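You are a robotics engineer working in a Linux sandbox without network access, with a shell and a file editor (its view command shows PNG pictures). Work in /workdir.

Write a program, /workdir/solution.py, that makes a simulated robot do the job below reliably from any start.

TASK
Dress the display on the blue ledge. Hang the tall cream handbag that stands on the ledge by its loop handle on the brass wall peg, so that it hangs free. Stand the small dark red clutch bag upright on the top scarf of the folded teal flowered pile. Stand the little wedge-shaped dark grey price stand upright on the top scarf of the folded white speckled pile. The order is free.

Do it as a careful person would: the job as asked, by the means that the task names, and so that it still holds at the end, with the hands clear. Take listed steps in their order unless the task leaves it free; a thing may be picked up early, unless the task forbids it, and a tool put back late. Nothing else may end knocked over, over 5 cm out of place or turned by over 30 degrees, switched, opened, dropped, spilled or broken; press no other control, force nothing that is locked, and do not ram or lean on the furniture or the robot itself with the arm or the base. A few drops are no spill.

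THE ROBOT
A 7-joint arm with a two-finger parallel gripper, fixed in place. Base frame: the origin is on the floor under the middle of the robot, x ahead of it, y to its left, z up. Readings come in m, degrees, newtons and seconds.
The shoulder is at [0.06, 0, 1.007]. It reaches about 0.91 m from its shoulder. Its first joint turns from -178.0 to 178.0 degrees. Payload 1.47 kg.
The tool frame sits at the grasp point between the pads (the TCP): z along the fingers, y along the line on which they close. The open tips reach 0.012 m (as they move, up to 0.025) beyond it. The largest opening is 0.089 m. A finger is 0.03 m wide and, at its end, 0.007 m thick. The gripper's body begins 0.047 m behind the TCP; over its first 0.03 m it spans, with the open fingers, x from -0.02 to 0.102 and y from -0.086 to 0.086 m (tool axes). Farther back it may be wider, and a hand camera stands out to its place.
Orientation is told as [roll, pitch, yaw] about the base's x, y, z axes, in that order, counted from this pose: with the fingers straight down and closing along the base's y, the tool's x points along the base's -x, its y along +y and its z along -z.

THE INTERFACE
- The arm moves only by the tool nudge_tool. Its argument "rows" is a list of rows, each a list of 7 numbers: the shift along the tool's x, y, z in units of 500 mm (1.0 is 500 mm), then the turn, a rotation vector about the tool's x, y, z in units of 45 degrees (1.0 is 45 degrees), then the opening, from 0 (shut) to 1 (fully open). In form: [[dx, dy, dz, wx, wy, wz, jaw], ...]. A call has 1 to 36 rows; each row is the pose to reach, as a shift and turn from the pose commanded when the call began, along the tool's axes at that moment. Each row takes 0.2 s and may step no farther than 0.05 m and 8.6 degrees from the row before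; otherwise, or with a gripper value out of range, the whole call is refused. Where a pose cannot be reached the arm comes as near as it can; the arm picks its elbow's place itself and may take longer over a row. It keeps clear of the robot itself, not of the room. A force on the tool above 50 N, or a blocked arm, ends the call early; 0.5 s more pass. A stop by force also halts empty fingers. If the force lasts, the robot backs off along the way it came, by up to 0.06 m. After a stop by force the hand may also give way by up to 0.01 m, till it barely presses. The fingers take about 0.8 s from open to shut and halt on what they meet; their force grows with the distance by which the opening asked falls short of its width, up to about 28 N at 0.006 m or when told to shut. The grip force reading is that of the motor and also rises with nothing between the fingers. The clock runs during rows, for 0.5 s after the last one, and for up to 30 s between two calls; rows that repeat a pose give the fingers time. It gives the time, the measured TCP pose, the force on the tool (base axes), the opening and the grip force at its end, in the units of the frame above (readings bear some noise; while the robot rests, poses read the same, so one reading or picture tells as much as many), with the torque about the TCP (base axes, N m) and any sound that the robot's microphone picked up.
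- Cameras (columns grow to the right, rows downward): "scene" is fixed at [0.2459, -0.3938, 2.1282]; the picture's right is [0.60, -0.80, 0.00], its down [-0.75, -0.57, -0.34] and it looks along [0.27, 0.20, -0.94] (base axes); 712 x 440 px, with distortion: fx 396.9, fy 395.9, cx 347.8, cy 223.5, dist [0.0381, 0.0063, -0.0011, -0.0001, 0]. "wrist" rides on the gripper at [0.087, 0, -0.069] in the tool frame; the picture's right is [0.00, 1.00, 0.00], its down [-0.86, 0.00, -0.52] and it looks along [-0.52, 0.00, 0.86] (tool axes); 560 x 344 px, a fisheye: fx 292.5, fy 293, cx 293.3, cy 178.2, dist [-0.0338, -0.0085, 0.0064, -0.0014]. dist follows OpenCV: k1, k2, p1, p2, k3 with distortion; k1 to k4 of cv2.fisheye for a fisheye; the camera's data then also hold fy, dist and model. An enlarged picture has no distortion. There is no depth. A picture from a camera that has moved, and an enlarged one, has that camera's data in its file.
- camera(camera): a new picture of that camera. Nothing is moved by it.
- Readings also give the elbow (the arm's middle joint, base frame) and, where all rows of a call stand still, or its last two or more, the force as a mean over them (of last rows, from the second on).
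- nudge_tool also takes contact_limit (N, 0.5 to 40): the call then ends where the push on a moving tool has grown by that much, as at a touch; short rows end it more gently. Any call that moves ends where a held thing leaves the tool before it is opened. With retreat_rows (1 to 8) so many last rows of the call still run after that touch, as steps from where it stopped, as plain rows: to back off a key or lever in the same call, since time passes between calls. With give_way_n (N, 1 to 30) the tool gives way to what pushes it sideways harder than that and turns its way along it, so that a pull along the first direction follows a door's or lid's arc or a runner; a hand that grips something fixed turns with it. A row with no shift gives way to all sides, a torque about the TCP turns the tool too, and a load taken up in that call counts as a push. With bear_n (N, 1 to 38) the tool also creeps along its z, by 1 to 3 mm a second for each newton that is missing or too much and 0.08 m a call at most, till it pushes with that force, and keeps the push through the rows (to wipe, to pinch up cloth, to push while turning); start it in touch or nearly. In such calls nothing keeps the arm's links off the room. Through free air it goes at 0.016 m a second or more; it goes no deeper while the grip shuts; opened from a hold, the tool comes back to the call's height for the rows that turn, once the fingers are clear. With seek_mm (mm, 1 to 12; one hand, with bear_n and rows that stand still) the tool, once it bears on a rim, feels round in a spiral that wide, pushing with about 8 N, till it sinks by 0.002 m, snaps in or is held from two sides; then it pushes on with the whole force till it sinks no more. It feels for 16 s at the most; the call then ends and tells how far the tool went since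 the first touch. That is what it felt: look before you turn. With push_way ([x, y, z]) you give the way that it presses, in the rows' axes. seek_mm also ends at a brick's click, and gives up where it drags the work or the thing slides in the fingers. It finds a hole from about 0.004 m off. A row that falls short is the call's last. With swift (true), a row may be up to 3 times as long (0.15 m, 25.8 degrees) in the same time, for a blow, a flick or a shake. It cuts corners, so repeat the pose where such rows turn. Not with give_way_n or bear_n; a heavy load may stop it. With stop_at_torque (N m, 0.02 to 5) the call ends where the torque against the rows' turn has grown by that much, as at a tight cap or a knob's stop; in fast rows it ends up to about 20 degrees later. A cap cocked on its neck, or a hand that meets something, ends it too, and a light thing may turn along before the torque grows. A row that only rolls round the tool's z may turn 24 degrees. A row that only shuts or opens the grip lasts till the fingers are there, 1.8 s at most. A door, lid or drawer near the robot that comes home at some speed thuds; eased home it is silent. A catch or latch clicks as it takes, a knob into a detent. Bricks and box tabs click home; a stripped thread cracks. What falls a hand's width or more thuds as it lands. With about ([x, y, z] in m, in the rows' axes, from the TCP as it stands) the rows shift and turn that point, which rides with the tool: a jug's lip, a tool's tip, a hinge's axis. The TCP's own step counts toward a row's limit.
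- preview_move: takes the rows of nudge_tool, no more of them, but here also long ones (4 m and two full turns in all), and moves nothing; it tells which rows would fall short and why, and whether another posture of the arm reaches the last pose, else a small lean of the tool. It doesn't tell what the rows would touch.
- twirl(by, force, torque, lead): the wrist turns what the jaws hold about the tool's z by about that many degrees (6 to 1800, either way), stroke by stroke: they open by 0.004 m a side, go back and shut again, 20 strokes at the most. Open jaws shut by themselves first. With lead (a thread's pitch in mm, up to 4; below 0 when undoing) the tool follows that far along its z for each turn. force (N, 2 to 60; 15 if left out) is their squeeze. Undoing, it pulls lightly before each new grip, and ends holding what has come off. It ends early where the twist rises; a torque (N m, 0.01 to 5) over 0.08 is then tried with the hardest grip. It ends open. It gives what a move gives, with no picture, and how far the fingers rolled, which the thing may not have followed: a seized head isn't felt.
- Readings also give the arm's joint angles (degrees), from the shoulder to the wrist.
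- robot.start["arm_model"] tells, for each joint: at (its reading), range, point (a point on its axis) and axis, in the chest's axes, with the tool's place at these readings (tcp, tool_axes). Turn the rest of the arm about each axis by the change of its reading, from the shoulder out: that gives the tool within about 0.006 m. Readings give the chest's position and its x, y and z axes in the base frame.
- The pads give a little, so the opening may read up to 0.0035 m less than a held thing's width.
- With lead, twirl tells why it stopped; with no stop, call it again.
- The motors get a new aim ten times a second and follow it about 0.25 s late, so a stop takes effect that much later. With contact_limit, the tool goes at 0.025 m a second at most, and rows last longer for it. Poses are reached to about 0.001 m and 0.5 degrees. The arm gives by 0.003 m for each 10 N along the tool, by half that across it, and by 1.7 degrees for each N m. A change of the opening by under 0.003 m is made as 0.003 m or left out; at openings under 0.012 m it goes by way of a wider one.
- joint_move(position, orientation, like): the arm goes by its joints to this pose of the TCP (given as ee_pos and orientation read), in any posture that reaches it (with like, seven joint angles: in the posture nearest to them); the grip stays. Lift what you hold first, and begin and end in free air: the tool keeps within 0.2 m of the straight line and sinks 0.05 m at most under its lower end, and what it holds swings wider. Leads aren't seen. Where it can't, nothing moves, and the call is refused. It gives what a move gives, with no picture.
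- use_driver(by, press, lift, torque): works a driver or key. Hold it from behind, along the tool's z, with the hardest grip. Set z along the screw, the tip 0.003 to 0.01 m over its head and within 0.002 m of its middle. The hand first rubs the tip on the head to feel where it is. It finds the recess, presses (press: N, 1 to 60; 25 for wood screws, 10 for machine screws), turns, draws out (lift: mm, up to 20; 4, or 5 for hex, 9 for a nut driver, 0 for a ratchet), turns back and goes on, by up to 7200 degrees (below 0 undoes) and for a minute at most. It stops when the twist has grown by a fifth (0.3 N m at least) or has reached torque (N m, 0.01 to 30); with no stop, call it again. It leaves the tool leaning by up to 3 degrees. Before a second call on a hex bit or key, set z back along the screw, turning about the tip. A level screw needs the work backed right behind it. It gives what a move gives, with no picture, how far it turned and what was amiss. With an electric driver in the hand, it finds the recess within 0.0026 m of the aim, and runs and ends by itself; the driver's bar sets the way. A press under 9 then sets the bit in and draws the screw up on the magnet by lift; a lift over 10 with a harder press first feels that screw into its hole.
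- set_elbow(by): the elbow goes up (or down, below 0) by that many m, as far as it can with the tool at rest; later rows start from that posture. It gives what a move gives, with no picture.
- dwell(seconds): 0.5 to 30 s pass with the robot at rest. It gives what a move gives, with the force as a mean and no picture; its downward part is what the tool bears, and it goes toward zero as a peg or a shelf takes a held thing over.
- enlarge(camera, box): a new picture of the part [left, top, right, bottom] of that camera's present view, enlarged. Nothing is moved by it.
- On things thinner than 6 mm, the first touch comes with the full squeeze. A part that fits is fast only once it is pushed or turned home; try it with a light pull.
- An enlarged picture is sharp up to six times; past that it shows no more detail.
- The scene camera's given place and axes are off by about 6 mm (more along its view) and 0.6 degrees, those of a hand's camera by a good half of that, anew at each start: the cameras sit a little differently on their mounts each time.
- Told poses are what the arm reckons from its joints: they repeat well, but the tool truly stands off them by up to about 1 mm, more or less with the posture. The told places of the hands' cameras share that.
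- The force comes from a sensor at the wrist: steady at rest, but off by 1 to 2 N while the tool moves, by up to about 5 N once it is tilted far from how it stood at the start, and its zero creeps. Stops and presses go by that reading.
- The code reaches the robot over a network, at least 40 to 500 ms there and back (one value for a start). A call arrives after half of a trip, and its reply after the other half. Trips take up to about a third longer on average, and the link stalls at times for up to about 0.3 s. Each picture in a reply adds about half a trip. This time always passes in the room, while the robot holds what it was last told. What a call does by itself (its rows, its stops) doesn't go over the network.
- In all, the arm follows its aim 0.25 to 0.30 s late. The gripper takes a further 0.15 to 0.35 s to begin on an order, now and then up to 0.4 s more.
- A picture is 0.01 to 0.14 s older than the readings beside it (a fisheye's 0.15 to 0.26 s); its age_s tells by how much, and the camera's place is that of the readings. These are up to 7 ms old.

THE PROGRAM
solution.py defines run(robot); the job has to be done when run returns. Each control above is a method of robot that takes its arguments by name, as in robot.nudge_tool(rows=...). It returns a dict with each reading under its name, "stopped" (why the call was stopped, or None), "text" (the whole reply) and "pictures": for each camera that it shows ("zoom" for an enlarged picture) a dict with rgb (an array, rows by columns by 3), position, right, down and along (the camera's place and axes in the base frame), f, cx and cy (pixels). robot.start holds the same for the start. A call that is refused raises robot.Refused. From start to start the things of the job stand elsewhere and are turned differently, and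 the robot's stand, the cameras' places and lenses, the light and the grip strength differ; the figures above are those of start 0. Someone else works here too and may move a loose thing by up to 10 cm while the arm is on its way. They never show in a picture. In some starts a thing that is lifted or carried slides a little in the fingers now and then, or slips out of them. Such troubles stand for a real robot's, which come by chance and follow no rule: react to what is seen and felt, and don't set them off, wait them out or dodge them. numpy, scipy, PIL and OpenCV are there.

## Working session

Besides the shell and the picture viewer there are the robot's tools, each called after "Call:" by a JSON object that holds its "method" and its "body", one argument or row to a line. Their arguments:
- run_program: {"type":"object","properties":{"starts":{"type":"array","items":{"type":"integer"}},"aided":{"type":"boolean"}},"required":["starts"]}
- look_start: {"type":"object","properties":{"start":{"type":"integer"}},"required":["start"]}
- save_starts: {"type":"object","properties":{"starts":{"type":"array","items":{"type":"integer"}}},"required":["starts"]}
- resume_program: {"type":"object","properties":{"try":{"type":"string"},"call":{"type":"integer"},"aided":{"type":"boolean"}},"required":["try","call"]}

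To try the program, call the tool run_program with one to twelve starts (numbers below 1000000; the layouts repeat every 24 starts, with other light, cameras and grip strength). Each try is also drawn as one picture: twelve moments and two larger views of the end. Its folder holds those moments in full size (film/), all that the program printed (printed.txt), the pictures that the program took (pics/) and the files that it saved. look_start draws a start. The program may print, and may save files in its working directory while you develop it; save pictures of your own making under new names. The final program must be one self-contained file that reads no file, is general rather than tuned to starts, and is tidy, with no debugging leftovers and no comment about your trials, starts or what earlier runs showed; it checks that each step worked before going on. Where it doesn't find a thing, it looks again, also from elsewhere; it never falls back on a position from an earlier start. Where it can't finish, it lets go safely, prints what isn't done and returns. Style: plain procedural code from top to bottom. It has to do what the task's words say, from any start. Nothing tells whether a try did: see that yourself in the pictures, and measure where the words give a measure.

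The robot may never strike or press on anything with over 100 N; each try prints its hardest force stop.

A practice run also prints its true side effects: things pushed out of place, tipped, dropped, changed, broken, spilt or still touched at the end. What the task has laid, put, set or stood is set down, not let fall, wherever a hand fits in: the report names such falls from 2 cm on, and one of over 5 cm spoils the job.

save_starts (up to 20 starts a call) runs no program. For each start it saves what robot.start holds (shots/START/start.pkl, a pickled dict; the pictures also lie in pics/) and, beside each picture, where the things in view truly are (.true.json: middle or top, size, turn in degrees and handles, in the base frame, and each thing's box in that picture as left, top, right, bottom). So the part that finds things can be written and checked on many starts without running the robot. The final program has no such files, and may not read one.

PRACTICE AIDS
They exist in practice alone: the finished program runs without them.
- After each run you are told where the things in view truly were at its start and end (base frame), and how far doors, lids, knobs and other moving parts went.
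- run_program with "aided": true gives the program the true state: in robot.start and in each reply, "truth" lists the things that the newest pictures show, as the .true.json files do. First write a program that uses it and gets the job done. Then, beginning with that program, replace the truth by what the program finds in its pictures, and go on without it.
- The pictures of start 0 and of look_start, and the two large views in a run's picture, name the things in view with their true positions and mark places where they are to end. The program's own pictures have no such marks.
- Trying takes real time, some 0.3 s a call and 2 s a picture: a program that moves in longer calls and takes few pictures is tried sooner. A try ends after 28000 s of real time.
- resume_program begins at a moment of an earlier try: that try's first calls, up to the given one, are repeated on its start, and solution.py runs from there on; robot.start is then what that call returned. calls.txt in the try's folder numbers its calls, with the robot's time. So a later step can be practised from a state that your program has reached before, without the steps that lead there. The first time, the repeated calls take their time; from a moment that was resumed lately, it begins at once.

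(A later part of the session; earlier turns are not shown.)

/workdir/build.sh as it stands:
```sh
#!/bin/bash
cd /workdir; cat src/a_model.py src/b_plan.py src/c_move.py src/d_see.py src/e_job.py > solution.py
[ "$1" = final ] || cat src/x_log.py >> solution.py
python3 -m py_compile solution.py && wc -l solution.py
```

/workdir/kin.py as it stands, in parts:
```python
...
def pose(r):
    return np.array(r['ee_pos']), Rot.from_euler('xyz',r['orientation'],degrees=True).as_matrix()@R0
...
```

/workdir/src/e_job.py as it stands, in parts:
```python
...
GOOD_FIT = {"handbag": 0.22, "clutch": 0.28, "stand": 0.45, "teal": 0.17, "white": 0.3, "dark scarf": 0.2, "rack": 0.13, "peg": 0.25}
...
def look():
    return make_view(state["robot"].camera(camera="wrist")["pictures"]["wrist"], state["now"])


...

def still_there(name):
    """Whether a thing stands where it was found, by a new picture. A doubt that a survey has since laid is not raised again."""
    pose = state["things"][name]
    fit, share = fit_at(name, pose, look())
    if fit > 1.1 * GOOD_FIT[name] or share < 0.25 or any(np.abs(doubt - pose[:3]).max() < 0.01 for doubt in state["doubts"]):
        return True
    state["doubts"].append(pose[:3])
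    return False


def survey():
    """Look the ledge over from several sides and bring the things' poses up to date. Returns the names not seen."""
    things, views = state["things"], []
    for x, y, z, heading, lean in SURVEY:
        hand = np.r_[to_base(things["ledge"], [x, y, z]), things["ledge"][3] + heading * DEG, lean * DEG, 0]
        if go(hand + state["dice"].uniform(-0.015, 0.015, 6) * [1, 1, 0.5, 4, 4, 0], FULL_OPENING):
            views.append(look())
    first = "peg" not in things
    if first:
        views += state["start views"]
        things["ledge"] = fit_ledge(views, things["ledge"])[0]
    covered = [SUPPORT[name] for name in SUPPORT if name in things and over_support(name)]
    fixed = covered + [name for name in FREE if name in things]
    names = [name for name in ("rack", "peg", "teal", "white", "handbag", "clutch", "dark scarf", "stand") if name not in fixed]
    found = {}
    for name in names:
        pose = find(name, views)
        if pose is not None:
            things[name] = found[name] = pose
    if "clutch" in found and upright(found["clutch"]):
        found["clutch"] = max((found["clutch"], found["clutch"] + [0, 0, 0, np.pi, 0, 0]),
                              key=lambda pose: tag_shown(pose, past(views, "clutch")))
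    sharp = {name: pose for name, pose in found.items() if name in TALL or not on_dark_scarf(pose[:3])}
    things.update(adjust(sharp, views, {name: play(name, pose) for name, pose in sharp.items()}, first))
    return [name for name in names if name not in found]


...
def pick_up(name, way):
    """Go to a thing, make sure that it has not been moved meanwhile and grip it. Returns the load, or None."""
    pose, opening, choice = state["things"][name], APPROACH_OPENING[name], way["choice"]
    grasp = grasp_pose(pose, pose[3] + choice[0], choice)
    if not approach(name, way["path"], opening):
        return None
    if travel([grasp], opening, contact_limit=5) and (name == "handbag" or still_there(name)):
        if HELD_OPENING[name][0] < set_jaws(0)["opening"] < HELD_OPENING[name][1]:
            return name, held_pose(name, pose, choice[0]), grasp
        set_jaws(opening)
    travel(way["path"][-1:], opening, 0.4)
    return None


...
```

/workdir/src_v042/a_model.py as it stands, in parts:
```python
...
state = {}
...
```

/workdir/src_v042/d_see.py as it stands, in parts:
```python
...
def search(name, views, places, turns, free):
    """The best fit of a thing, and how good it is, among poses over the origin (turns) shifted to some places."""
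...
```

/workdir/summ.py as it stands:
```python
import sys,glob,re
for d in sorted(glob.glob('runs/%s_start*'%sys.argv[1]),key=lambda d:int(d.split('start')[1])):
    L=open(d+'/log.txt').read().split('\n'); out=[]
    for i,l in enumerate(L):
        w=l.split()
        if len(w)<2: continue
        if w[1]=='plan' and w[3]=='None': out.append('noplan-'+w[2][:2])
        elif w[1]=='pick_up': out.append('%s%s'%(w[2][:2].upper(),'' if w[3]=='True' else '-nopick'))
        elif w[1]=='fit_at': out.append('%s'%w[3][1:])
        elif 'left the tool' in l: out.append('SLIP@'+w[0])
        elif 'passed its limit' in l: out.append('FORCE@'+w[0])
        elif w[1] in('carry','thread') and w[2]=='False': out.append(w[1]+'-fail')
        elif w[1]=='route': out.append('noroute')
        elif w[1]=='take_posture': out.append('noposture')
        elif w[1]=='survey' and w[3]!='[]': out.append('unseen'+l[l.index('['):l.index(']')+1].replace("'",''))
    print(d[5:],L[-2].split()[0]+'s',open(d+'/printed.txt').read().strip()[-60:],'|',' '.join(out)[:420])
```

Call:
{"method": "run_program", "body": {
  "starts": [312,313,314,315,316,317,318,319,320,321,322,323]
}}

```text
start 312: the program ran to its end; ended at 461 s after 131 calls; force stops 0; side effects: none; picture: runs/046_start312/film.png
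truly, at the start (base frame, m): handbag middle [0.5, 0.183, 1.048], turned -91.0 degrees; brass scarf peg top [0.76, 0.05, 1.28], turned 0.0 degrees; price stand middle [0.706, -0.168, 0.886], turned 66.0 degrees; folded scarf middle [0.53, -0.605, 0.885], turned -2.0 degrees; clutch bag middle [0.603, -0.046, 0.92], turned -10.0 degrees; folded scarf middle [0.511, -0.46, 0.905], turned 4.0 degrees
truly, at the end (base frame, m): handbag middle [0.747, 0.05, 1.122], turned -90.0 degrees; brass scarf peg top [0.76, 0.05, 1.28], turned 0.0 degrees; price stand middle [0.531, -0.61, 0.906], turned 37.0 degrees; folded scarf middle [0.53, -0.605, 0.885], turned -2.0 degrees; clutch bag middle [0.507, -0.469, 0.96], turned 2.0 degrees; folded scarf middle [0.511, -0.46, 0.905], turned 4.0 degrees; silk scarf middle [0.598, -0.389, 1.039], its own corners [[0.545, -0.408, 0.956], [0.645, -0.406, 0.954], [0.651, -0.37, 0.958], [0.551, -0.372, 0.957]], 14% lying open
The display is dressed.

start 313: the program ran to its end; ended at 431 s after 131 calls; force stops 0; side effects: none; picture: runs/046_start313/film.png
truly, at the start (base frame, m): handbag middle [0.572, 0.165, 1.048], turned 8.0 degrees; brass scarf peg top [0.76, 0.1, 1.28], turned 0.0 degrees; price stand middle [0.698, -0.15, 0.886], turned 120.0 degrees; folded scarf middle [0.53, -0.555, 0.885], turned -2.0 degrees; clutch bag middle [0.501, 0.039, 0.92], turned 1.0 degrees; folded scarf middle [0.511, -0.41, 0.905], turned 4.0 degrees
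truly, at the end (base frame, m): handbag middle [0.749, 0.1, 1.122], turned 89.0 degrees; brass scarf peg top [0.76, 0.1, 1.28], turned 0.0 degrees; price stand middle [0.529, -0.556, 0.906], turned 39.0 degrees; folded scarf middle [0.53, -0.555, 0.885], turned -2.0 degrees; clutch bag middle [0.509, -0.417, 0.96], turned 1.0 degrees; folded scarf middle [0.511, -0.41, 0.905], turned 4.0 degrees; silk scarf middle [0.598, -0.339, 1.039], its own corners [[0.545, -0.358, 0.956], [0.645, -0.356, 0.954], [0.651, -0.32, 0.958], [0.551, -0.322, 0.957]], 14% lying open; tote bag middle [0.63, -0.3, 1.664], turned -49.0 degrees
The display is dressed.

start 314: the program ran to its end; ended at 383 s after 132 calls; force stops 0; side effects: none; picture: runs/046_start314/film.png
truly, at the start (base frame, m): handbag middle [0.3, 0.44, 1.048], turned 15.0 degrees; brass scarf peg top [0.502, 0.573, 1.28], turned 45.0 degrees; price stand middle [0.609, 0.426, 0.886], turned 72.0 degrees; folded scarf middle [0.803, -0.053, 0.885], turned 43.0 degrees; clutch bag middle [0.435, 0.291, 0.92], turned 43.0 degrees; folded scarf middle [0.687, 0.036, 0.905], turned 49.0 degrees
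truly, at the end (base frame, m): handbag middle [0.493, 0.565, 1.123], turned -69.0 degrees; brass scarf peg top [0.502, 0.573, 1.28], turned 45.0 degrees; price stand middle [0.803, -0.053, 0.906], turned 83.0 degrees; folded scarf middle [0.803, -0.053, 0.885], turned 43.0 degrees; clutch bag middle [0.689, 0.027, 0.96], turned 46.0 degrees; folded scarf middle [0.687, 0.036, 0.905], turned 49.0 degrees; silk scarf middle [0.698, 0.147, 1.039], its own corners [[0.674, 0.097, 0.956], [0.744, 0.169, 0.954], [0.722, 0.198, 0.958], [0.652, 0.126, 0.957]], 14% lying open; tote bag middle [0.693, 0.198, 1.664], turned -4.0 degrees
The display is dressed.

start 315: the program ran to its end; ended at 506 s after 142 calls; force stops 0; side effects: none; picture: runs/046_start315/film.png
truly, at the start (base frame, m): handbag middle [0.495, 0.131, 1.048], turned 60.0 degrees; brass scarf peg top [0.76, 0.05, 1.28], turned 0.0 degrees; price stand middle [0.773, -0.208, 0.886], turned -112.0 degrees; folded scarf middle [0.53, -0.605, 0.885], turned -2.0 degrees; clutch bag middle [0.603, -0.096, 0.92], turned -8.0 degrees; folded scarf middle [0.511, -0.46, 0.905], turned 4.0 degrees
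truly, at the end (base frame, m): handbag middle [0.742, 0.05, 1.122], turned 90.0 degrees; brass scarf peg top [0.76, 0.05, 1.28], turned 0.0 degrees; price stand middle [0.534, -0.61, 0.906], turned -128.0 degrees; folded scarf middle [0.53, -0.605, 0.885], turned -2.0 degrees; clutch bag middle [0.506, -0.468, 0.96], turned 1.0 degrees; folded scarf middle [0.511, -0.46, 0.905], turned 4.0 degrees; silk scarf middle [0.598, -0.389, 1.039], its own corners [[0.545, -0.408, 0.956], [0.645, -0.406, 0.954], [0.651, -0.37, 0.958], [0.551, -0.372, 0.957]], 14% lying open
The display is dressed.

start 316: the program ran to its end; ended at 457 s after 132 calls; force stops 0; side effects: none; picture: runs/046_start316/film.png
truly, at the start (base frame, m): handbag middle [0.574, 0.088, 1.048], turned -179.0 degrees; brass scarf peg top [0.76, 0.1, 1.28], turned 0.0 degrees; price stand middle [0.721, -0.113, 0.886], turned -120.0 degrees; folded scarf middle [0.53, -0.555, 0.885], turned -2.0 degrees; clutch bag middle [0.54, -0.04, 0.92], turned 0.0 degrees; folded scarf middle [0.511, -0.41, 0.905], turned 4.0 degrees
truly, at the end (base frame, m): handbag middle [0.746, 0.1, 1.123], turned -115.0 degrees; brass scarf peg top [0.76, 0.1, 1.28], turned 0.0 degrees; price stand middle [0.53, -0.56, 0.906], turned -142.0 degrees; folded scarf middle [0.53, -0.555, 0.885], turned -2.0 degrees; clutch bag middle [0.515, -0.406, 0.96], turned -174.0 degrees; folded scarf middle [0.511, -0.41, 0.905], turned 4.0 degrees; silk scarf middle [0.598, -0.339, 1.039], its own corners [[0.545, -0.358, 0.956], [0.645, -0.356, 0.954], [0.651, -0.32, 0.958], [0.551, -0.322, 0.957]], 14% lying open; tote bag middle [0.63, -0.3, 1.664], turned -49.0 degrees
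The display is dressed.

start 317: the program ran to its end; ended at 406 s after 135 calls; force stops 0; side effects: none; picture: runs/046_start317/film.png
truly, at the start (base frame, m): handbag middle [0.55, 0.178, 1.048], turned 96.0 degrees; brass scarf peg top [0.76, 0.05, 1.28], turned 0.0 degrees; price stand middle [0.688, -0.128, 0.886], turned 55.0 degrees; folded scarf middle [0.53, -0.605, 0.885], turned -2.0 degrees; clutch bag middle [0.575, -0.034, 0.92], turned -99.0 degrees; folded scarf middle [0.511, -0.46, 0.905], turned 4.0 degrees
truly, at the end (base frame, m): handbag middle [0.718, 0.05, 1.122], turned 90.0 degrees; brass scarf peg top [0.76, 0.05, 1.28], turned 0.0 degrees; price stand middle [0.531, -0.607, 0.906], turned 38.0 degrees; folded scarf middle [0.53, -0.605, 0.885], turned -2.0 degrees; clutch bag middle [0.513, -0.458, 0.96], turned -179.0 degrees; folded scarf middle [0.511, -0.46, 0.905], turned 4.0 degrees; silk scarf middle [0.598, -0.389, 1.039], its own corners [[0.545, -0.408, 0.956], [0.645, -0.406, 0.954], [0.651, -0.37, 0.958], [0.551, -0.372, 0.957]], 14% lying open
The display is dressed.

start 318: the program ran to its end; ended at 349 s after 109 calls; force stops 0; side effects: none; picture: runs/046_start318/film.png
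truly, at the start (base frame, m): handbag middle [0.502, 0.143, 1.048], turned 38.0 degrees; brass scarf peg top [0.76, 0.05, 1.28], turned 0.0 degrees; price stand middle [0.724, -0.17, 0.886], turned 63.0 degrees; folded scarf middle [0.53, -0.605, 0.885], turned -2.0 degrees; clutch bag middle [0.505, -0.072, 0.92], turned -170.0 degrees; folded scarf middle [0.511, -0.46, 0.905], turned 4.0 degrees
truly, at the end (base frame, m): handbag middle [0.745, 0.05, 1.122], turned 90.0 degrees; brass scarf peg top [0.76, 0.05, 1.28], turned 0.0 degrees; price stand middle [0.531, -0.61, 0.906], turned 37.0 degrees; folded scarf middle [0.53, -0.605, 0.885], turned -2.0 degrees; clutch bag middle [0.516, -0.46, 0.96], turned -178.0 degrees; folded scarf middle [0.511, -0.46, 0.905], turned 4.0 degrees; silk scarf middle [0.598, -0.389, 1.039], its own corners [[0.545, -0.408, 0.956], [0.645, -0.406, 0.954], [0.651, -0.37, 0.958], [0.551, -0.372, 0.957]], 14% lying open
The display is dressed.

start 319: the program ran to its end; ended at 406 s after 118 calls; force stops 0; side effects: none; picture: runs/046_start319/film.png
truly, at the start (base frame, m): handbag middle [0.508, 0.148, 1.048], turned -40.0 degrees; brass scarf peg top [0.76, 0.1, 1.28], turned 0.0 degrees; price stand middle [0.775, -0.1, 0.886], turned -119.0 degrees; folded scarf middle [0.53, -0.555, 0.885], turned -2.0 degrees; clutch bag middle [0.54, -0.04, 0.92], turned 0.0 degrees; folded scarf middle [0.511, -0.41, 0.905], turned 4.0 degrees
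truly, at the end (base frame, m): handbag middle [0.745, 0.1, 1.122], turned -90.0 degrees; brass scarf peg top [0.76, 0.1, 1.28], turned 0.0 degrees; price stand middle [0.529, -0.556, 0.906], turned -143.0 degrees; folded scarf middle [0.53, -0.555, 0.885], turned -2.0 degrees; clutch bag middle [0.509, -0.415, 0.96], turned 2.0 degrees; folded scarf middle [0.511, -0.41, 0.905], turned 4.0 degrees; silk scarf middle [0.598, -0.339, 1.039], its own corners [[0.545, -0.358, 0.956], [0.645, -0.356, 0.954], [0.651, -0.32, 0.958], [0.551, -0.322, 0.957]], 14% lying open; tote bag middle [0.63, -0.3, 1.664], turned -49.0 degrees
The display is dressed.

start 320: the program ran to its end; ended at 720 s after 209 calls; force stops 0; side effects: none; picture: runs/046_start320/film.png
truly, at the start (base frame, m): handbag middle [0.468, 0.17, 1.048], turned 9.0 degrees; brass scarf peg top [0.71, 0.05, 1.28], turned 0.0 degrees; price stand middle [0.614, -0.201, 0.886], turned 64.0 degrees; folded scarf middle [0.48, -0.605, 0.885], turned -2.0 degrees; clutch bag middle [0.489, -0.081, 0.92], turned 4.0 degrees; folded scarf middle [0.461, -0.46, 0.905], turned 4.0 degrees
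truly, at the end (base frame, m): handbag middle [0.697, 0.05, 1.122], turned 90.0 degrees; brass scarf peg top [0.71, 0.05, 1.28], turned 0.0 degrees; price stand middle [0.479, -0.604, 0.906], turned 38.0 degrees; folded scarf middle [0.48, -0.605, 0.885], turned -2.0 degrees; clutch bag middle [0.458, -0.467, 0.96], turned 3.0 degrees; folded scarf middle [0.461, -0.46, 0.905], turned 4.0 degrees; silk scarf middle [0.548, -0.389, 1.039], its own corners [[0.495, -0.408, 0.956], [0.595, -0.406, 0.954], [0.601, -0.37, 0.958], [0.501, -0.372, 0.957]], 14% lying open; tote bag middle [0.58, -0.35, 1.664], turned -49.0 degrees
The display is dressed.

start 321: the program ran to its end; ended at 494 s after 167 calls; force stops 0; side effects: none; picture: runs/046_start321/film.png
truly, at the start (base frame, m): handbag middle [0.605, 0.176, 1.048], turned -94.0 degrees; brass scarf peg top [0.76, 0.05, 1.28], turned 0.0 degrees; price stand middle [0.771, -0.15, 0.886], turned 21.0 degrees; folded scarf middle [0.53, -0.605, 0.885], turned -2.0 degrees; clutch bag middle [0.54, -0.09, 0.92], turned 0.0 degrees; folded scarf middle [0.511, -0.46, 0.905], turned 4.0 degrees
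truly, at the end (base frame, m): handbag middle [0.747, 0.05, 1.122], turned -90.0 degrees; brass scarf peg top [0.76, 0.05, 1.28], turned 0.0 degrees; price stand middle [0.528, -0.609, 0.906], turned 37.0 degrees; folded scarf middle [0.53, -0.605, 0.885], turned -2.0 degrees; clutch bag middle [0.509, -0.468, 0.96], turned 2.0 degrees; folded scarf middle [0.511, -0.46, 0.905], turned 4.0 degrees; silk scarf middle [0.598, -0.389, 1.039], its own corners [[0.545, -0.408, 0.956], [0.645, -0.406, 0.954], [0.651, -0.37, 0.958], [0.551, -0.372, 0.957]], 14% lying open
The display is dressed.

start 322: the program ran to its end; ended at 439 s after 133 calls; force stops 0; side effects: none; picture: runs/046_start322/film.png
truly, at the start (base frame, m): handbag middle [0.498, 0.139, 1.048], turned -44.0 degrees; brass scarf peg top [0.76, 0.1, 1.28], turned 0.0 degrees; price stand middle [0.747, -0.153, 0.886], turned 118.0 degrees; folded scarf middle [0.53, -0.555, 0.885], turned -2.0 degrees; clutch bag middle [0.54, -0.04, 0.92], turned 0.0 degrees; folded scarf middle [0.511, -0.41, 0.905], turned 4.0 degrees
truly, at the end (base frame, m): handbag middle [0.746, 0.1, 1.122], turned -90.0 degrees; brass scarf peg top [0.76, 0.1, 1.28], turned 0.0 degrees; price stand middle [0.53, -0.555, 0.906], turned 38.0 degrees; folded scarf middle [0.53, -0.555, 0.885], turned -2.0 degrees; clutch bag middle [0.508, -0.415, 0.96], turned 3.0 degrees; folded scarf middle [0.511, -0.41, 0.905], turned 4.0 degrees; silk scarf middle [0.598, -0.339, 1.039], its own corners [[0.545, -0.358, 0.956], [0.645, -0.356, 0.954], [0.651, -0.32, 0.958], [0.551, -0.322, 0.957]], 14% lying open; tote bag middle [0.63, -0.3, 1.664], turned -49.0 degrees
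The display is dressed.

start 323: the program ran to its end; ended at 345 s after 110 calls; force stops 0; side effects: none; picture: runs/046_start323/film.png
truly, at the start (base frame, m): handbag middle [0.575, 0.105, 1.048], turned 66.0 degrees; brass scarf peg top [0.76, 0.0, 1.28], turned 0.0 degrees; price stand middle [0.686, -0.223, 0.886], turned 20.0 degrees; folded scarf middle [0.53, -0.655, 0.885], turned -2.0 degrees; clutch bag middle [0.54, -0.14, 0.92], turned 0.0 degrees; folded scarf middle [0.511, -0.51, 0.905], turned 4.0 degrees
truly, at the end (base frame, m): handbag middle [0.744, 0.0, 1.122], turned 90.0 degrees; brass scarf peg top [0.76, 0.0, 1.28], turned 0.0 degrees; price stand middle [0.53, -0.654, 0.906], turned 38.0 degrees; folded scarf middle [0.53, -0.655, 0.885], turned -2.0 degrees; clutch bag middle [0.507, -0.517, 0.96], turned 2.0 degrees; folded scarf middle [0.511, -0.51, 0.905], turned 4.0 degrees
The display is dressed.
```

```bash
cd /workdir && python3 summ.py 046 | sed 's/\(noroute \)\+/nr /g'
```

```text
046_start312 446.2s The display is dressed. | .58 .39 ST-nopick .63 .36 ST .64 .44 CL .44 HA
046_start313 418.5s The display is dressed. | .69 .60 ST nr .03 CL-nopick .52 .34 CL .54 HA
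046_start314 373.4s The display is dressed. | .92 .64 ST SLIP@88.2 carry-fail .86 .68 ST .61 .48 CL .64 HA
046_start315 493.7s The display is dressed. | nr .91 .18 ST-nopick noplan-st .59 .49 CL .91 .74 ST .35 HA
046_start316 442.4s The display is dressed. | .80 .44 ST-nopick .81 .45 ST .76 .55 CL .52 HA
046_start317 393.6s The display is dressed. | nr .75 .32 ST-nopick .74 .36 ST .36 .35 CL .37 HA thread-fail
046_start318 335.3s The display is dressed. | nr .85 .56 ST .64 .47 CL .42 HA
046_start319 394.0s The display is dressed. | nr .90 .89 ST .67 .55 CL .55 HA
046_start320 706.1s The display is dressed. | nr .76 .70 ST SLIP@103.4 carry-fail .71 .43 ST-nopick .72 .42 ST .65 CL-nopick .52 .30 CL-nopick .52 .28 CL .30 HA
046_start321 479.0s The display is dressed. | .91 .75 ST .67 .55 CL .32 HA SLIP@260.6 carry-fail .41 HA SLIP@344.8 carry-fail .30 HA
046_start322 428.6s The display is dressed. | .74 .62 ST .71 .46 CL .61 HA
046_start323 332.3s The display is dressed. | nr .86 .73 ST nr .65 .44 CL .41 HA
```

```bash
cd /workdir && grep -v "search\|tag_shown\|route" runs/046_start317/log.txt | sed -n '/pick_up handbag/,$p' | cut -c1-150 | head -16; echo; grep -v "search\|tag_shown\|route" runs/046_start320/log.txt | sed -n '/plan clutch/,/pick_up clutch True/p' | cut -c1-170 | head -36; echo; grep -v "search\|tag_shown\|route\|nudge" runs/046_start315/log.txt | cut -c1-150 | head -9
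```

```text
 337.2 pick_up handbag True (0.135 0.136 0.000|97 0 0) op 0.0081 
 338.4     nudge (0.136 0.131 0.372|97 95 0) F [-0.9, 1.1, -2.1] op 0.0081 
 341.9     nudge (0.221 -0.001 0.373|72 95 -0) F [-0.7, 0.7, -1.9] op 0.0081 
 341.9 carry True op 0.0081 
 344.5     nudge (0.233 -0.000 0.450|72 95 0) F [-0.5, 0.6, -1.9] op 0.0081 
 348.2     nudge (0.302 -0.000 0.451|72 95 -0) F [-0.7, 0.6, 1.4] op 0.0072 stopped in row 4: the force on the tool changed by as much a
 350.4     nudge (0.233 0.000 0.449|72 95 -0) F [-0.6, 0.8, 1.3] op 0.0 
 351.2     nudge (0.233 0.007 0.450|72 95 0) F [-0.8, 0.5, 1.4] op 0.0 
 351.2 thread False 
 352.3     nudge (0.233 0.007 0.450|72 95 0) F [-0.7, 0.7, 1.3] op 0.0 
 354.3     nudge (0.208 -0.069 0.463|72 95 0) F [-0.6, 0.6, 1.4] op 0.0 
 354.3 make_move end 
 393.6 survey unseen [] stand(0.114 -0.650 0.020|39 0 0) clutch(0.095 -0.501 0.040|-179 0 0) handbag(0.301 0.004 0.075|92 0 0) peg(0.265 0.005 0.411|0

 349.4 plan clutch (0.087 -0.517 0.040|2 0 0) posture 0 turn 0 lean 14 up 0.07 heading 2 cost 0.8 
 356.9     nudge (0.130 -0.129 0.164|4 14 0) F [1.2, -0.3, 0.5] op 0.0762 
 356.9 fit_at clutch 0.65 share 1.00 
 359.0     nudge (0.130 -0.130 0.164|4 14 0) F [0.9, -0.2, 0.3] op 0.0762 
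 363.0     nudge (0.130 -0.130 0.100|4 15 0) F [0.5, 0.0, 1.1] op 0.0762 stopped in row 4: the force on the tool changed by as much a
 365.1     nudge (0.130 -0.129 0.164|4 14 -0) F [0.9, 0.0, 0.4] op 0.0762 
 365.1 pick_up clutch False (0.119 -0.130 0.000|4 0 0) op 0.0762 
 365.1 make_move end 
 413.7 survey unseen [] stand(0.109 -0.652 0.020|40 0 0) clutch(0.163 -0.054 0.000|3 0 0) handbag(0.100 0.121 0.000|7 0 0) peg(0.262 0.001 0.408|0 0 0) [6s]
 428.1 plan clutch (0.087 -0.516 0.040|2 0 0) posture 0 turn 0 lean 14 up 0.07 heading 2 cost 0.7 
 437.6     nudge (0.173 -0.053 0.164|3 14 0) F [1.1, -0.1, 0.6] op 0.0762 
 437.6 fit_at clutch 0.52 share 1.00 
 439.5     nudge (0.174 -0.054 0.164|3 14 0) F [0.9, 0.0, 0.5] op 0.0762 
 443.3     nudge (0.174 -0.053 0.094|3 14 -0) F [1.0, 0.0, 0.5] op 0.0762 
 443.3 fit_at clutch 0.30 share 0.84 
 446.4     nudge (0.174 -0.054 0.164|3 14 0) F [1.0, -0.7, 0.1] op 0.0762 
 446.4 pick_up clutch False (0.163 -0.054 0.000|3 0 0) op 0.0762 
 446.4 make_move end 
 489.5 survey unseen [] stand(0.109 -0.652 0.020|40 0 0) clutch(0.163 -0.054 0.000|3 0 0) handbag(0.099 0.121 0.000|-173 0 0) peg(0.262 0.001 0.408|0 0 0) [6s]
 502.9 plan clutch (0.086 -0.517 0.040|2 0 0) posture 0 turn 0 lean 14 up 0.07 heading 2 cost 0.7 
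 509.7     nudge (0.089 -0.117 0.228|-4 -3 -0) F [0.2, 0.3, -0.6] op 0.0762 
 514.5     nudge (0.174 -0.054 0.165|2 14 0) F [1.0, 0.1, 0.5] op 0.0762 
 514.5 fit_at clutch 0.52 share 1.00 
 516.4     nudge (0.173 -0.054 0.163|2 14 0) F [1.1, 0.0, 0.5] op 0.0762 
 520.2     nudge (0.173 -0.054 0.094|2 14 -0) F [1.2, 0.1, 0.7] op 0.0762 
 520.2 fit_at clutch 0.28 share 0.84 
 523.9     nudge (0.173 -0.054 0.095|2 14 -0) F [1.1, 0.6, 3.4] op 0.0303 
 523.9 pick_up clutch True (0.163 -0.054 0.000|3 0 0) op 0.0303 

  52.4 survey unseen [] stand(0.349 -0.248 0.000|69 0 0) clutch(0.176 -0.137 0.000|-9 0 0) handbag(0.069 0.102 0.000|60 0 0) peg(0.255 0.011 0.412|0 0
  80.4 plan stand (0.106 -0.651 0.020|36 0 0) posture 0 turn -90 lean 30 up 0.07 heading -54 cost 0.2 
  88.4 fit_at stand 0.91 share 1.00 
  93.6 fit_at stand 0.18 share 0.84 
  96.1 pick_up stand False (0.349 -0.248 0.000|69 0 0) op 0.084 
  96.1 make_move end 
 136.0 survey unseen [] stand(0.355 -0.158 0.000|74 0 0) clutch(0.177 -0.136 0.000|-8 0 0) handbag(0.068 0.099 0.000|60 0 0) peg(0.255 0.011 0.412|0 0
 160.5 plan stand None 
 160.5 plan clutch (0.081 -0.510 0.040|1 0 0) posture 0 turn 0 lean 14 up 0.07 heading 1 cost 0.7 
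```

```bash
cd /workdir && cat > doubts.py <<'E'
import glob,re,sys,numpy as np
out={}
for d in sorted(glob.glob('runs/0[2-9]*_start*')):
    if int(d[5:8])<29: continue
    try: L=open(d+'/log.txt').read().split('\n')
    except: continue
    fits=[]
    for i,l in enumerate(L):
        w=l.split()
        if len(w)<3: continue
        if w[1] in('plan','plan_shift'): fits=[]
        if w[1]=='fit_at': fits.append((float(w[3]),float(w[5])))
        if w[1]=='pick_up':
            n=w[2]; p=np.array(re.search(r'\((.*?)\|',l).group(1).split(),float)
            moved=False
            if w[3]=='False':
                nxt=[m for m in L[i:] if ' survey ' in m]
                if not nxt: continue
                q=np.array(re.search(n+r'\((.*?)\|',nxt[0].split(']',1)[1]).group(1).split(),float); moved=np.linalg.norm(p-q)>0.012
            for k,(f,s) in enumerate(fits):
                if s>=0.25 and (not moved or k==len(fits)-1): out.setdefault((n,k,moved),[]).append(f)
for k in sorted(out): v=sorted(out[k]); print(k,len(v),v[-14:] if k[2] else v[:14])
E
python3 doubts.py
```

```text
('clutch', 0, False) 67 [0.29, 0.32, 0.36, 0.38, 0.4, 0.43, 0.47, 0.47, 0.5, 0.5, 0.5, 0.5, 0.5, 0.52]
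('clutch', 0, np.True_) 5 [0.03, 0.11, 0.56, 0.65, 0.73]
('clutch', 1, False) 67 [0.25, 0.28, 0.28, 0.28, 0.28, 0.3, 0.3, 0.3, 0.32, 0.32, 0.33, 0.34, 0.34, 0.35]
('clutch', 1, np.True_) 2 [0.04, 0.14]
('handbag', 0, False) 80 [0.08, 0.1, 0.17, 0.18, 0.19, 0.2, 0.2, 0.21, 0.28, 0.28, 0.28, 0.29, 0.29, 0.3]
('stand', 0, np.False_) 81 [0.49, 0.53, 0.56, 0.58, 0.63, 0.65, 0.66, 0.67, 0.68, 0.69, 0.71, 0.72, 0.72, 0.73]
('stand', 0, np.True_) 4 [0.13, 0.23, 0.31, 0.86]
('stand', 1, np.False_) 81 [0.28, 0.31, 0.31, 0.32, 0.32, 0.35, 0.35, 0.35, 0.36, 0.36, 0.37, 0.38, 0.39, 0.4]
('stand', 1, np.True_) 4 [0.05, 0.13, 0.17, 0.18]
```

```bash
cd /workdir && python3 - <<'E'
def sub(f,a,b):
    s=open(f).read(); assert s.count(a)==1,(f,a,s.count(a)); open(f,'w').write(s.replace(a,b))
J='src/e_job.py'
sub(J,'''def still_there(name):
''','''def still_there(name, between_fingers=False):
''')
sub(J,'''    if fit > 1.1 * GOOD_FIT[name] or share < 0.25 or any(np.abs(doubt - pose[:3]).max() < 0.01 for doubt in state["doubts"]):
''','''    needed = 0.24 if between_fingers else 1.1 * GOOD_FIT[name]  # the hand's shadow dulls the fit
    if fit > needed or share < 0.25 or any(np.abs(doubt - pose[:3]).max() < 0.01 for doubt in state["doubts"]):
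''')
sub(J,'''(name == "handbag" or still_there(name))''','''(name == "handbag" or still_there(name, True))''')
sub(J,'''    first = "peg" not in things
''','''    views, first = views or [look()], "peg" not in things
''')
E
./build.sh && OMP_NUM_THREADS=1 python3 smoke.py | tail -3
```

```text
1403 solution.py
smoke ok 29 calls
```

Call:
{"method": "run_program", "body": {
  "starts": [324,325,326,327,328,329,330,331,332,333,334,335]
}}

```text
start 324: the program ran to its end; ended at 344 s after 108 calls; force stops 0; side effects: none; picture: runs/047_start324/film.png
truly, at the start (base frame, m): handbag middle [0.552, 0.215, 1.048], turned -111.0 degrees; brass scarf peg top [0.76, 0.1, 1.28], turned 0.0 degrees; price stand middle [0.692, -0.183, 0.886], turned -57.0 degrees; folded scarf middle [0.53, -0.555, 0.885], turned -2.0 degrees; clutch bag middle [0.559, -0.015, 0.92], turned -158.0 degrees; folded scarf middle [0.511, -0.41, 0.905], turned 4.0 degrees
truly, at the end (base frame, m): handbag middle [0.747, 0.1, 1.122], turned -90.0 degrees; brass scarf peg top [0.76, 0.1, 1.28], turned 0.0 degrees; price stand middle [0.531, -0.552, 0.906], turned -142.0 degrees; folded scarf middle [0.53, -0.555, 0.885], turned -2.0 degrees; clutch bag middle [0.517, -0.407, 0.96], turned -177.0 degrees; folded scarf middle [0.511, -0.41, 0.905], turned 4.0 degrees; silk scarf middle [0.598, -0.339, 1.039], its own corners [[0.545, -0.358, 0.956], [0.645, -0.356, 0.954], [0.651, -0.32, 0.958], [0.551, -0.322, 0.957]], 14% lying open; tote bag middle [0.63, -0.3, 1.664], turned -49.0 degrees
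The display is dressed.

start 325: the program ran to its end; ended at 751 s after 215 calls; force stops 0; side effects: none; picture: runs/047_start325/film.png
truly, at the start (base frame, m): handbag middle [0.526, 0.114, 1.048], turned -111.0 degrees; brass scarf peg top [0.76, 0.05, 1.28], turned 0.0 degrees; price stand middle [0.728, -0.161, 0.886], turned 6.0 degrees; folded scarf middle [0.53, -0.605, 0.885], turned -2.0 degrees; clutch bag middle [0.54, -0.09, 0.92], turned 0.0 degrees; folded scarf middle [0.511, -0.46, 0.905], turned 4.0 degrees
truly, at the end (base frame, m): handbag middle [0.749, 0.05, 1.122], turned -90.0 degrees; brass scarf peg top [0.76, 0.05, 1.28], turned 0.0 degrees; price stand middle [0.531, -0.608, 0.906], turned 38.0 degrees; folded scarf middle [0.53, -0.605, 0.885], turned -2.0 degrees; clutch bag middle [0.506, -0.47, 0.96], turned 2.0 degrees; folded scarf middle [0.511, -0.46, 0.905], turned 4.0 degrees; silk scarf middle [0.598, -0.389, 1.039], its own corners [[0.545, -0.408, 0.956], [0.645, -0.406, 0.954], [0.651, -0.371, 0.958], [0.551, -0.372, 0.957]], 14% lying open
The display is dressed.

start 326: the program ran to its end; ended at 629 s after 185 calls; force stops 0; side effects: none; picture: runs/047_start326/film.png
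truly, at the start (base frame, m): handbag middle [0.503, 0.148, 1.048], turned 128.0 degrees; brass scarf peg top [0.71, 0.05, 1.28], turned 0.0 degrees; price stand middle [0.732, -0.173, 0.886], turned -38.0 degrees; folded scarf middle [0.48, -0.605, 0.885], turned -2.0 degrees; clutch bag middle [0.497, -0.054, 0.92], turned 1.0 degrees; folded scarf middle [0.461, -0.46, 0.905], turned 4.0 degrees
truly, at the end (base frame, m): handbag middle [0.698, 0.05, 1.122], turned 90.0 degrees; brass scarf peg top [0.71, 0.05, 1.28], turned 0.0 degrees; price stand middle [0.48, -0.614, 0.906], turned -129.0 degrees; folded scarf middle [0.48, -0.605, 0.885], turned -2.0 degrees; clutch bag middle [0.456, -0.468, 0.96], turned 1.0 degrees; folded scarf middle [0.461, -0.46, 0.905], turned 4.0 degrees; silk scarf middle [0.548, -0.389, 1.039], its own corners [[0.495, -0.408, 0.956], [0.595, -0.406, 0.954], [0.601, -0.37, 0.958], [0.501, -0.372, 0.957]], 14% lying open; tote bag middle [0.58, -0.35, 1.664], turned -49.0 degrees
The display is dressed.

start 327: the program ran to its end; ended at 368 s after 122 calls; force stops 0; side effects: none; picture: runs/047_start327/film.png
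truly, at the start (base frame, m): handbag middle [0.533, 0.184, 1.048], turned -96.0 degrees; brass scarf peg top [0.81, 0.1, 1.28], turned 0.0 degrees; price stand middle [0.771, -0.185, 0.886], turned 33.0 degrees; folded scarf middle [0.58, -0.555, 0.885], turned -2.0 degrees; clutch bag middle [0.649, -0.042, 0.92], turned 7.0 degrees; folded scarf middle [0.561, -0.41, 0.905], turned 4.0 degrees
truly, at the end (base frame, m): handbag middle [0.797, 0.1, 1.122], turned -90.0 degrees; brass scarf peg top [0.81, 0.1, 1.28], turned 0.0 degrees; price stand middle [0.58, -0.555, 0.906], turned 38.0 degrees; folded scarf middle [0.58, -0.555, 0.885], turned -2.0 degrees; clutch bag middle [0.559, -0.418, 0.96], turned 2.0 degrees; folded scarf middle [0.561, -0.41, 0.905], turned 4.0 degrees; silk scarf middle [0.648, -0.339, 1.039], its own corners [[0.595, -0.358, 0.956], [0.695, -0.356, 0.954], [0.701, -0.32, 0.958], [0.601, -0.322, 0.957]], 14% lying open
The display is dressed.

start 328: the program ran to its end; ended at 344 s after 110 calls; force stops 0; side effects: none; picture: runs/047_start328/film.png
truly, at the start (base frame, m): handbag middle [0.501, -0.033, 1.048], turned 9.0 degrees; brass scarf peg top [0.76, 0.0, 1.28], turned 0.0 degrees; price stand middle [0.739, -0.265, 0.886], turned -140.0 degrees; folded scarf middle [0.53, -0.655, 0.885], turned -2.0 degrees; clutch bag middle [0.54, -0.14, 0.92], turned 0.0 degrees; folded scarf middle [0.511, -0.51, 0.905], turned 4.0 degrees
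truly, at the end (base frame, m): handbag middle [0.747, 0.0, 1.122], turned 90.0 degrees; brass scarf peg top [0.76, 0.0, 1.28], turned 0.0 degrees; price stand middle [0.533, -0.658, 0.906], turned -142.0 degrees; folded scarf middle [0.53, -0.655, 0.885], turned -2.0 degrees; clutch bag middle [0.52, -0.503, 0.96], turned -170.0 degrees; folded scarf middle [0.511, -0.51, 0.905], turned 4.0 degrees
The display is dressed.

start 329: the program ran to its end; ended at 417 s after 129 calls; force stops 0; side effects: none; picture: runs/047_start329/film.png
truly, at the start (base frame, m): handbag middle [0.612, 0.135, 1.048], turned -71.0 degrees; brass scarf peg top [0.76, 0.05, 1.28], turned 0.0 degrees; price stand middle [0.793, -0.211, 0.886], turned -120.0 degrees; folded scarf middle [0.53, -0.605, 0.885], turned -2.0 degrees; clutch bag middle [0.544, -0.068, 0.92], turned 151.0 degrees; folded scarf middle [0.511, -0.46, 0.905], turned 4.0 degrees
truly, at the end (base frame, m): handbag middle [0.747, 0.05, 1.122], turned -90.0 degrees; brass scarf peg top [0.76, 0.05, 1.28], turned 0.0 degrees; price stand middle [0.529, -0.611, 0.906], turned -143.0 degrees; folded scarf middle [0.53, -0.605, 0.885], turned -2.0 degrees; clutch bag middle [0.515, -0.458, 0.96], turned -178.0 degrees; folded scarf middle [0.512, -0.46, 0.905], turned 4.0 degrees; silk scarf middle [0.598, -0.389, 1.039], its own corners [[0.545, -0.408, 0.956], [0.645, -0.406, 0.954], [0.651, -0.37, 0.958], [0.551, -0.372, 0.957]], 14% lying open
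The display is dressed.

start 330: the program ran to its end; ended at 410 s after 133 calls; force stops 0; side effects: none; picture: runs/047_start330/film.png
truly, at the start (base frame, m): handbag middle [0.47, 0.167, 1.048], turned 101.0 degrees; brass scarf peg top [0.76, 0.05, 1.28], turned 0.0 degrees; price stand middle [0.729, -0.175, 0.886], turned 154.0 degrees; folded scarf middle [0.53, -0.605, 0.885], turned -2.0 degrees; clutch bag middle [0.54, -0.09, 0.92], turned 0.0 degrees; folded scarf middle [0.511, -0.46, 0.905], turned 4.0 degrees
truly, at the end (base frame, m): handbag middle [0.751, 0.05, 1.122], turned 89.0 degrees; brass scarf peg top [0.76, 0.05, 1.28], turned 0.0 degrees; price stand middle [0.532, -0.609, 0.906], turned 38.0 degrees; folded scarf middle [0.53, -0.605, 0.885], turned -2.0 degrees; clutch bag middle [0.507, -0.468, 0.96], turned 2.0 degrees; folded scarf middle [0.511, -0.46, 0.905], turned 4.0 degrees; silk scarf middle [0.598, -0.389, 1.039], its own corners [[0.545, -0.408, 0.956], [0.645, -0.406, 0.954], [0.651, -0.37, 0.958], [0.551, -0.372, 0.957]], 14% lying open
The display is dressed.

start 331: the program ran to its end; ended at 416 s after 128 calls; force stops 0; side effects: none; picture: runs/047_start331/film.png
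truly, at the start (base frame, m): handbag middle [0.61, 0.108, 1.048], turned 172.0 degrees; brass scarf peg top [0.81, 0.1, 1.28], turned 0.0 degrees; price stand middle [0.829, -0.114, 0.886], turned -159.0 degrees; folded scarf middle [0.58, -0.555, 0.885], turned -2.0 degrees; clutch bag middle [0.59, -0.04, 0.92], turned 0.0 degrees; folded scarf middle [0.561, -0.41, 0.905], turned 4.0 degrees
truly, at the end (base frame, m): handbag middle [0.794, 0.1, 1.122], turned -90.0 degrees; brass scarf peg top [0.81, 0.1, 1.28], turned 0.0 degrees; price stand middle [0.58, -0.559, 0.906], turned -144.0 degrees; folded scarf middle [0.58, -0.555, 0.885], turned -2.0 degrees; clutch bag middle [0.557, -0.419, 0.96], turned 2.0 degrees; folded scarf middle [0.561, -0.41, 0.905], turned 4.0 degrees; silk scarf middle [0.648, -0.339, 1.039], its own corners [[0.595, -0.358, 0.956], [0.695, -0.356, 0.954], [0.701, -0.32, 0.958], [0.601, -0.322, 0.957]], 14% lying open
The display is dressed.

start 332: the program ran to its end; ended at 317 s after 105 calls; force stops 0; side effects: none; picture: runs/047_start332/film.png
truly, at the start (base frame, m): handbag middle [0.583, 0.101, 1.048], turned 78.0 degrees; brass scarf peg top [0.81, 0.05, 1.28], turned 0.0 degrees; price stand middle [0.745, -0.143, 0.886], turned -128.0 degrees; folded scarf middle [0.58, -0.605, 0.885], turned -2.0 degrees; clutch bag middle [0.59, -0.09, 0.92], turned 0.0 degrees; folded scarf middle [0.561, -0.46, 0.905], turned 4.0 degrees
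truly, at the end (base frame, m): handbag middle [0.797, 0.05, 1.122], turned 89.0 degrees; brass scarf peg top [0.81, 0.05, 1.28], turned 0.0 degrees; price stand middle [0.581, -0.607, 0.906], turned -143.0 degrees; folded scarf middle [0.58, -0.605, 0.885], turned -2.0 degrees; clutch bag middle [0.558, -0.468, 0.96], turned 2.0 degrees; folded scarf middle [0.561, -0.46, 0.905], turned 4.0 degrees
The display is dressed.

start 333: the program ran to its end; ended at 355 s after 108 calls; force stops 0; side effects: none; picture: runs/047_start333/film.png
truly, at the start (base frame, m): handbag middle [0.6, 0.118, 1.048], turned -150.0 degrees; brass scarf peg top [0.76, 0.05, 1.28], turned 0.0 degrees; price stand middle [0.72, -0.21, 0.886], turned 65.0 degrees; folded scarf middle [0.53, -0.605, 0.885], turned -2.0 degrees; clutch bag middle [0.526, -0.064, 0.92], turned -172.0 degrees; folded scarf middle [0.511, -0.46, 0.905], turned 4.0 degrees
truly, at the end (base frame, m): handbag middle [0.745, 0.05, 1.122], turned -90.0 degrees; brass scarf peg top [0.76, 0.05, 1.28], turned 0.0 degrees; price stand middle [0.531, -0.607, 0.906], turned 39.0 degrees; folded scarf middle [0.53, -0.605, 0.885], turned -2.0 degrees; clutch bag middle [0.515, -0.459, 0.96], turned -178.0 degrees; folded scarf middle [0.511, -0.46, 0.905], turned 4.0 degrees; silk scarf middle [0.598, -0.389, 1.039], its own corners [[0.545, -0.408, 0.956], [0.645, -0.406, 0.954], [0.651, -0.371, 0.958], [0.551, -0.372, 0.957]], 14% lying open
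The display is dressed.

start 334: the program ran to its end; ended at 539 s after 161 calls; force stops 0; side effects: none; picture: runs/047_start334/film.png
truly, at the start (base frame, m): handbag middle [0.597, 0.128, 1.048], turned -124.0 degrees; brass scarf peg top [0.76, 0.1, 1.28], turned 0.0 degrees; price stand middle [0.683, -0.081, 0.886], turned 58.0 degrees; folded scarf middle [0.53, -0.555, 0.885], turned -2.0 degrees; clutch bag middle [0.54, -0.04, 0.92], turned 0.0 degrees; folded scarf middle [0.511, -0.41, 0.905], turned 4.0 degrees
truly, at the end (base frame, m): handbag middle [0.747, 0.1, 1.122], turned -90.0 degrees; brass scarf peg top [0.76, 0.1, 1.28], turned 0.0 degrees; price stand middle [0.531, -0.557, 0.906], turned 37.0 degrees; folded scarf middle [0.53, -0.555, 0.885], turned -2.0 degrees; clutch bag middle [0.507, -0.417, 0.96], turned 2.0 degrees; folded scarf middle [0.511, -0.41, 0.905], turned 4.0 degrees; silk scarf middle [0.598, -0.339, 1.039], its own corners [[0.545, -0.358, 0.956], [0.645, -0.356, 0.954], [0.651, -0.32, 0.958], [0.551, -0.322, 0.957]], 14% lying open; tote bag middle [0.63, -0.3, 1.664], turned -49.0 degrees
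The display is dressed.

start 335: the program ran to its end; ended at 463 s after 140 calls; force stops 0; side effects: none; picture: runs/047_start335/film.png
truly, at the start (base frame, m): handbag middle [0.477, 0.085, 1.048], turned 41.0 degrees; brass scarf peg top [0.71, 0.05, 1.28], turned 0.0 degrees; price stand middle [0.694, -0.158, 0.886], turned -166.0 degrees; folded scarf middle [0.48, -0.605, 0.885], turned -2.0 degrees; clutch bag middle [0.541, -0.097, 0.92], turned 1.0 degrees; folded scarf middle [0.461, -0.46, 0.905], turned 4.0 degrees
truly, at the end (base frame, m): handbag middle [0.702, 0.05, 1.122], turned 90.0 degrees; brass scarf peg top [0.71, 0.05, 1.28], turned 0.0 degrees; price stand middle [0.483, -0.607, 0.906], turned -142.0 degrees; folded scarf middle [0.48, -0.605, 0.885], turned -2.0 degrees; clutch bag middle [0.459, -0.466, 0.96], turned 2.0 degrees; folded scarf middle [0.461, -0.46, 0.905], turned 4.0 degrees; silk scarf middle [0.548, -0.389, 1.039], its own corners [[0.495, -0.408, 0.956], [0.595, -0.406, 0.954], [0.601, -0.37, 0.958], [0.501, -0.372, 0.957]], 14% lying open; tote bag middle [0.58, -0.35, 1.664], turned -49.0 degrees
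The display is dressed.
```

```bash
cd /workdir && python3 summ.py 047 | sed 's/\(noroute \)\+/nr /g'
```

```text
047_start324 330.8s The display is dressed. | .57 .51 ST .52 .35 CL .48 HA
047_start325 737.6s The display is dressed. | nr .90 ST-nopick noplan-st .58 .36 CL SLIP@181.4 carry-fail noplan-st .58 .38 CL noplan-st noplan-st .84 SLIP@385.7 .89 .61 ST .46 HA SLIP@593.1 thread-fail .30 HA
047_start326 614.6s The display is dressed. | nr .26 ST-nopick .78 .76 ST .63 .43 CL unseen[stand] .38 HA unseen[stand]
047_start327 353.8s The display is dressed. | .75 .55 ST .53 .37 CL .38 HA
047_start328 329.7s The display is dressed. | nr .88 .81 ST .53 .34 CL nr .78 HA
047_start329 402.3s The display is dressed. | .90 .19 ST-nopick .90 .82 ST .67 .42 CL .47 HA
047_start330 397.2s The display is dressed. | nr .80 .71 ST .66 .51 CL .23 HA-nopick .25 HA
047_start331 401.9s The display is dressed. | noplan-st .71 .48 CL noplan-st noplan-st .86 .91 .67 ST .48 HA
047_start332 305.7s The display is dressed. | noplan-st .70 .41 CL .84 .60 ST .43 HA
047_start333 339.9s The display is dressed. | .68 .52 ST .53 .48 CL .56 HA noroute
047_start334 524.7s The display is dressed. | .69 .34 ST SLIP@87.6 carry-fail .65 .40 ST SLIP@188.6 carry-fail .64 .32 ST .69 .50 CL .54 HA
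047_start335 448.9s The display is dressed. | nr .90 .69 ST .54 .34 CL .55 HA SLIP@302.2 thread-fail nr .41 HA
```

```bash
cd /workdir && grep "stand" runs/047_start326/log.txt | cut -c1-130 | tail -22; echo; grep -v "search\|tag_shown\|route" runs/047_start325/log.txt | awk '($1>370 && $1<440) || ($1>585 && $1<650)' | cut -c1-175; echo;  grep -v "search\|tag_shown\|route" runs/047_start335/log.txt | awk '$1>292 && $1<360' | cut -c1-175
```

```text
  56.4 survey unseen [] stand(0.358 -0.213 0.000|140 0 0) clutch(0.122 -0.093 0.000|1 0 0) handbag(0.129 0.114 0.000|132 0 0) peg(
  84.9 plan stand (0.107 -0.656 0.020|52 0 0) posture 0 turn -90 lean 30 up 0.02 heading -38 cost 0.1 
  92.7 fit_at stand 0.26 share 1.00 
  92.7 pick_up stand False (0.358 -0.213 0.000|140 0 0) op 0.084 
 135.4 search stand (0.320 -0.145 0.000|143 0 0) 0.74 
 135.4 survey unseen [] stand(0.321 -0.143 0.000|143 0 0) clutch(0.122 -0.093 0.000|1 0 0) handbag(0.129 0.114 0.000|132 0 0) peg(
 148.9 plan stand (0.108 -0.651 0.020|52 0 0) posture 0 turn -90 lean 30 up 0.02 heading -38 cost 0.1 
 160.0 fit_at stand 0.78 share 1.00 
 165.1 fit_at stand 0.76 share 0.84 
 167.7 pick_up stand True (0.321 -0.143 0.000|143 0 0) op 0.0665 
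 237.6 search stand (0.105 -0.657 0.020|52 0 0) 0.59 
 237.6 survey unseen [] stand(0.107 -0.658 0.020|52 0 0) clutch(0.121 -0.093 0.000|1 0 0) handbag(0.129 0.114 0.000|132 0 0) peg(0
 338.6 search stand (0.106 -0.655 0.020|52 0 0) 0.56 
 372.7 search stand (0.109 -0.650 0.020|50 0 0) 0.54 
 404.6 search stand (0.157 -0.295 0.004|83 0 0) 0.45 
 404.6 survey unseen ['stand'] stand(0.107 -0.658 0.020|52 0 0) clutch(0.080 -0.480 0.084|1 0 102) handbag(0.129 0.114 0.000|132 0
 501.4 search stand (0.106 -0.655 0.020|53 0 0) 0.56 
 534.4 search stand (0.109 -0.650 0.020|51 0 0) 0.53 
 566.7 search stand (0.157 -0.293 0.004|83 0 0) 0.46 
 566.7 survey unseen ['stand'] stand(0.107 -0.658 0.020|52 0 0) clutch(0.079 -0.480 0.083|1 0 100) handbag(0.320 0.010 0.074|92 0 
 614.6 search stand (0.106 -0.654 0.020|51 0 0) 0.60 
 614.6 survey unseen [] stand(0.108 -0.655 0.020|52 0 0) clutch(0.081 -0.508 0.040|1 0 0) handbag(0.320 0.010 0.074|92 0 0) peg(0.

 373.2     nudge (0.317 -0.210 0.089|7 40 0) F [0.4, -0.1, 0.4] op 0.0303 
 373.2 fit_at stand 0.84 share 0.72 
 374.6     nudge (0.317 -0.210 0.090|7 40 -0) F [0.3, -0.7, 0.5] op 0.0303 
 377.8     nudge (0.355 -0.204 0.044|7 40 -0) F [0.2, -0.6, 1.2] op 0.0303 
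 382.8     nudge (0.297 -0.179 0.044|28 40 -0) F [0.7, -1.0, 7.4] op 0.0291 
 384.0     nudge (0.297 -0.179 0.044|28 40 -0) F [0.3, -0.9, 7.2] op 0.0291 
 385.7     nudge (0.284 -0.184 0.060|28 40 0) F [0.3, -0.1, 0.0] op 0.03 stopped in row 5: the held thing left the tool; the commande
 385.7 make_shift end 
 428.2 survey unseen [] stand(0.308 -0.173 0.000|24 0 0) clutch(0.081 -0.519 0.040|3 0 0) handbag(0.095 0.067 0.000|70 0 0) peg(0.251 0.004 0.412|0 0 0) [18s]
 585.6     nudge (0.092 0.062 0.351|70 95 -0) F [1.6, 0.3, 0.8] op 0.0081 
 585.6 pick_up handbag True (0.095 0.067 0.000|70 0 0) op 0.0081 
 587.0     nudge (0.094 0.062 0.372|70 95 -0) F [2.0, -0.1, -2.6] op 0.0081 
 589.8     nudge (0.207 -0.002 0.372|72 95 0) F [1.8, 0.1, -2.6] op 0.0081 
 589.8 carry True op 0.0081 
 593.1     nudge (0.218 -0.001 0.452|72 95 0) F [2.0, -0.1, 0.5] op 0.0 stopped in row 10: the held thing left the tool; the command heard: thud
 593.1 thread False 
 594.3     nudge (0.218 -0.001 0.452|72 95 0) F [2.1, -0.1, 0.6] op 0.0 
 596.6     nudge (0.193 -0.076 0.465|72 95 0) F [2.3, 0.5, 0.5] op 0.0 
 596.6 make_move end 
 638.4 survey unseen [] stand(0.110 -0.656 0.020|40 0 0) clutch(0.081 -0.518 0.040|3 0 0) handbag(0.208 0.002 0.000|76 0 0) peg(0.251 0.004 0.412|0 0 0) [7s]

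 293.5     nudge (0.097 0.042 0.353|55 85 0) F [-0.5, 1.2, 3.7] op 0.0079 
 293.5 pick_up handbag True (0.101 0.047 0.000|40 0 0) op 0.0079 
 295.8     nudge (0.097 0.043 0.372|55 85 -0) F [0.3, 1.7, -2.5] op 0.0079 
 299.4     nudge (0.217 0.007 0.373|72 85 0) F [0.5, 1.3, -2.1] op 0.0079 
 299.4 carry True op 0.0079 
 302.2     nudge (0.227 0.008 0.444|72 85 -0) F [0.9, 1.8, 0.8] op 0.0 stopped in row 8: the held thing left the tool; the commande
 302.2 thread False 
 303.5     nudge (0.227 0.008 0.444|72 85 -0) F [1.1, 1.2, 1.3] op 0.0 
 306.0     nudge (0.203 -0.068 0.472|72 85 -0) F [0.6, 1.5, 1.5] op 0.0 
 306.0 make_move end 
 347.3 survey unseen [] stand(0.105 -0.643 0.020|42 0 0) clutch(0.080 -0.505 0.040|1 0 0) handbag(0.235 0.004 0.000|58 0 0) peg(0.260 0.013 0.407|0 0 0) [6s]
```

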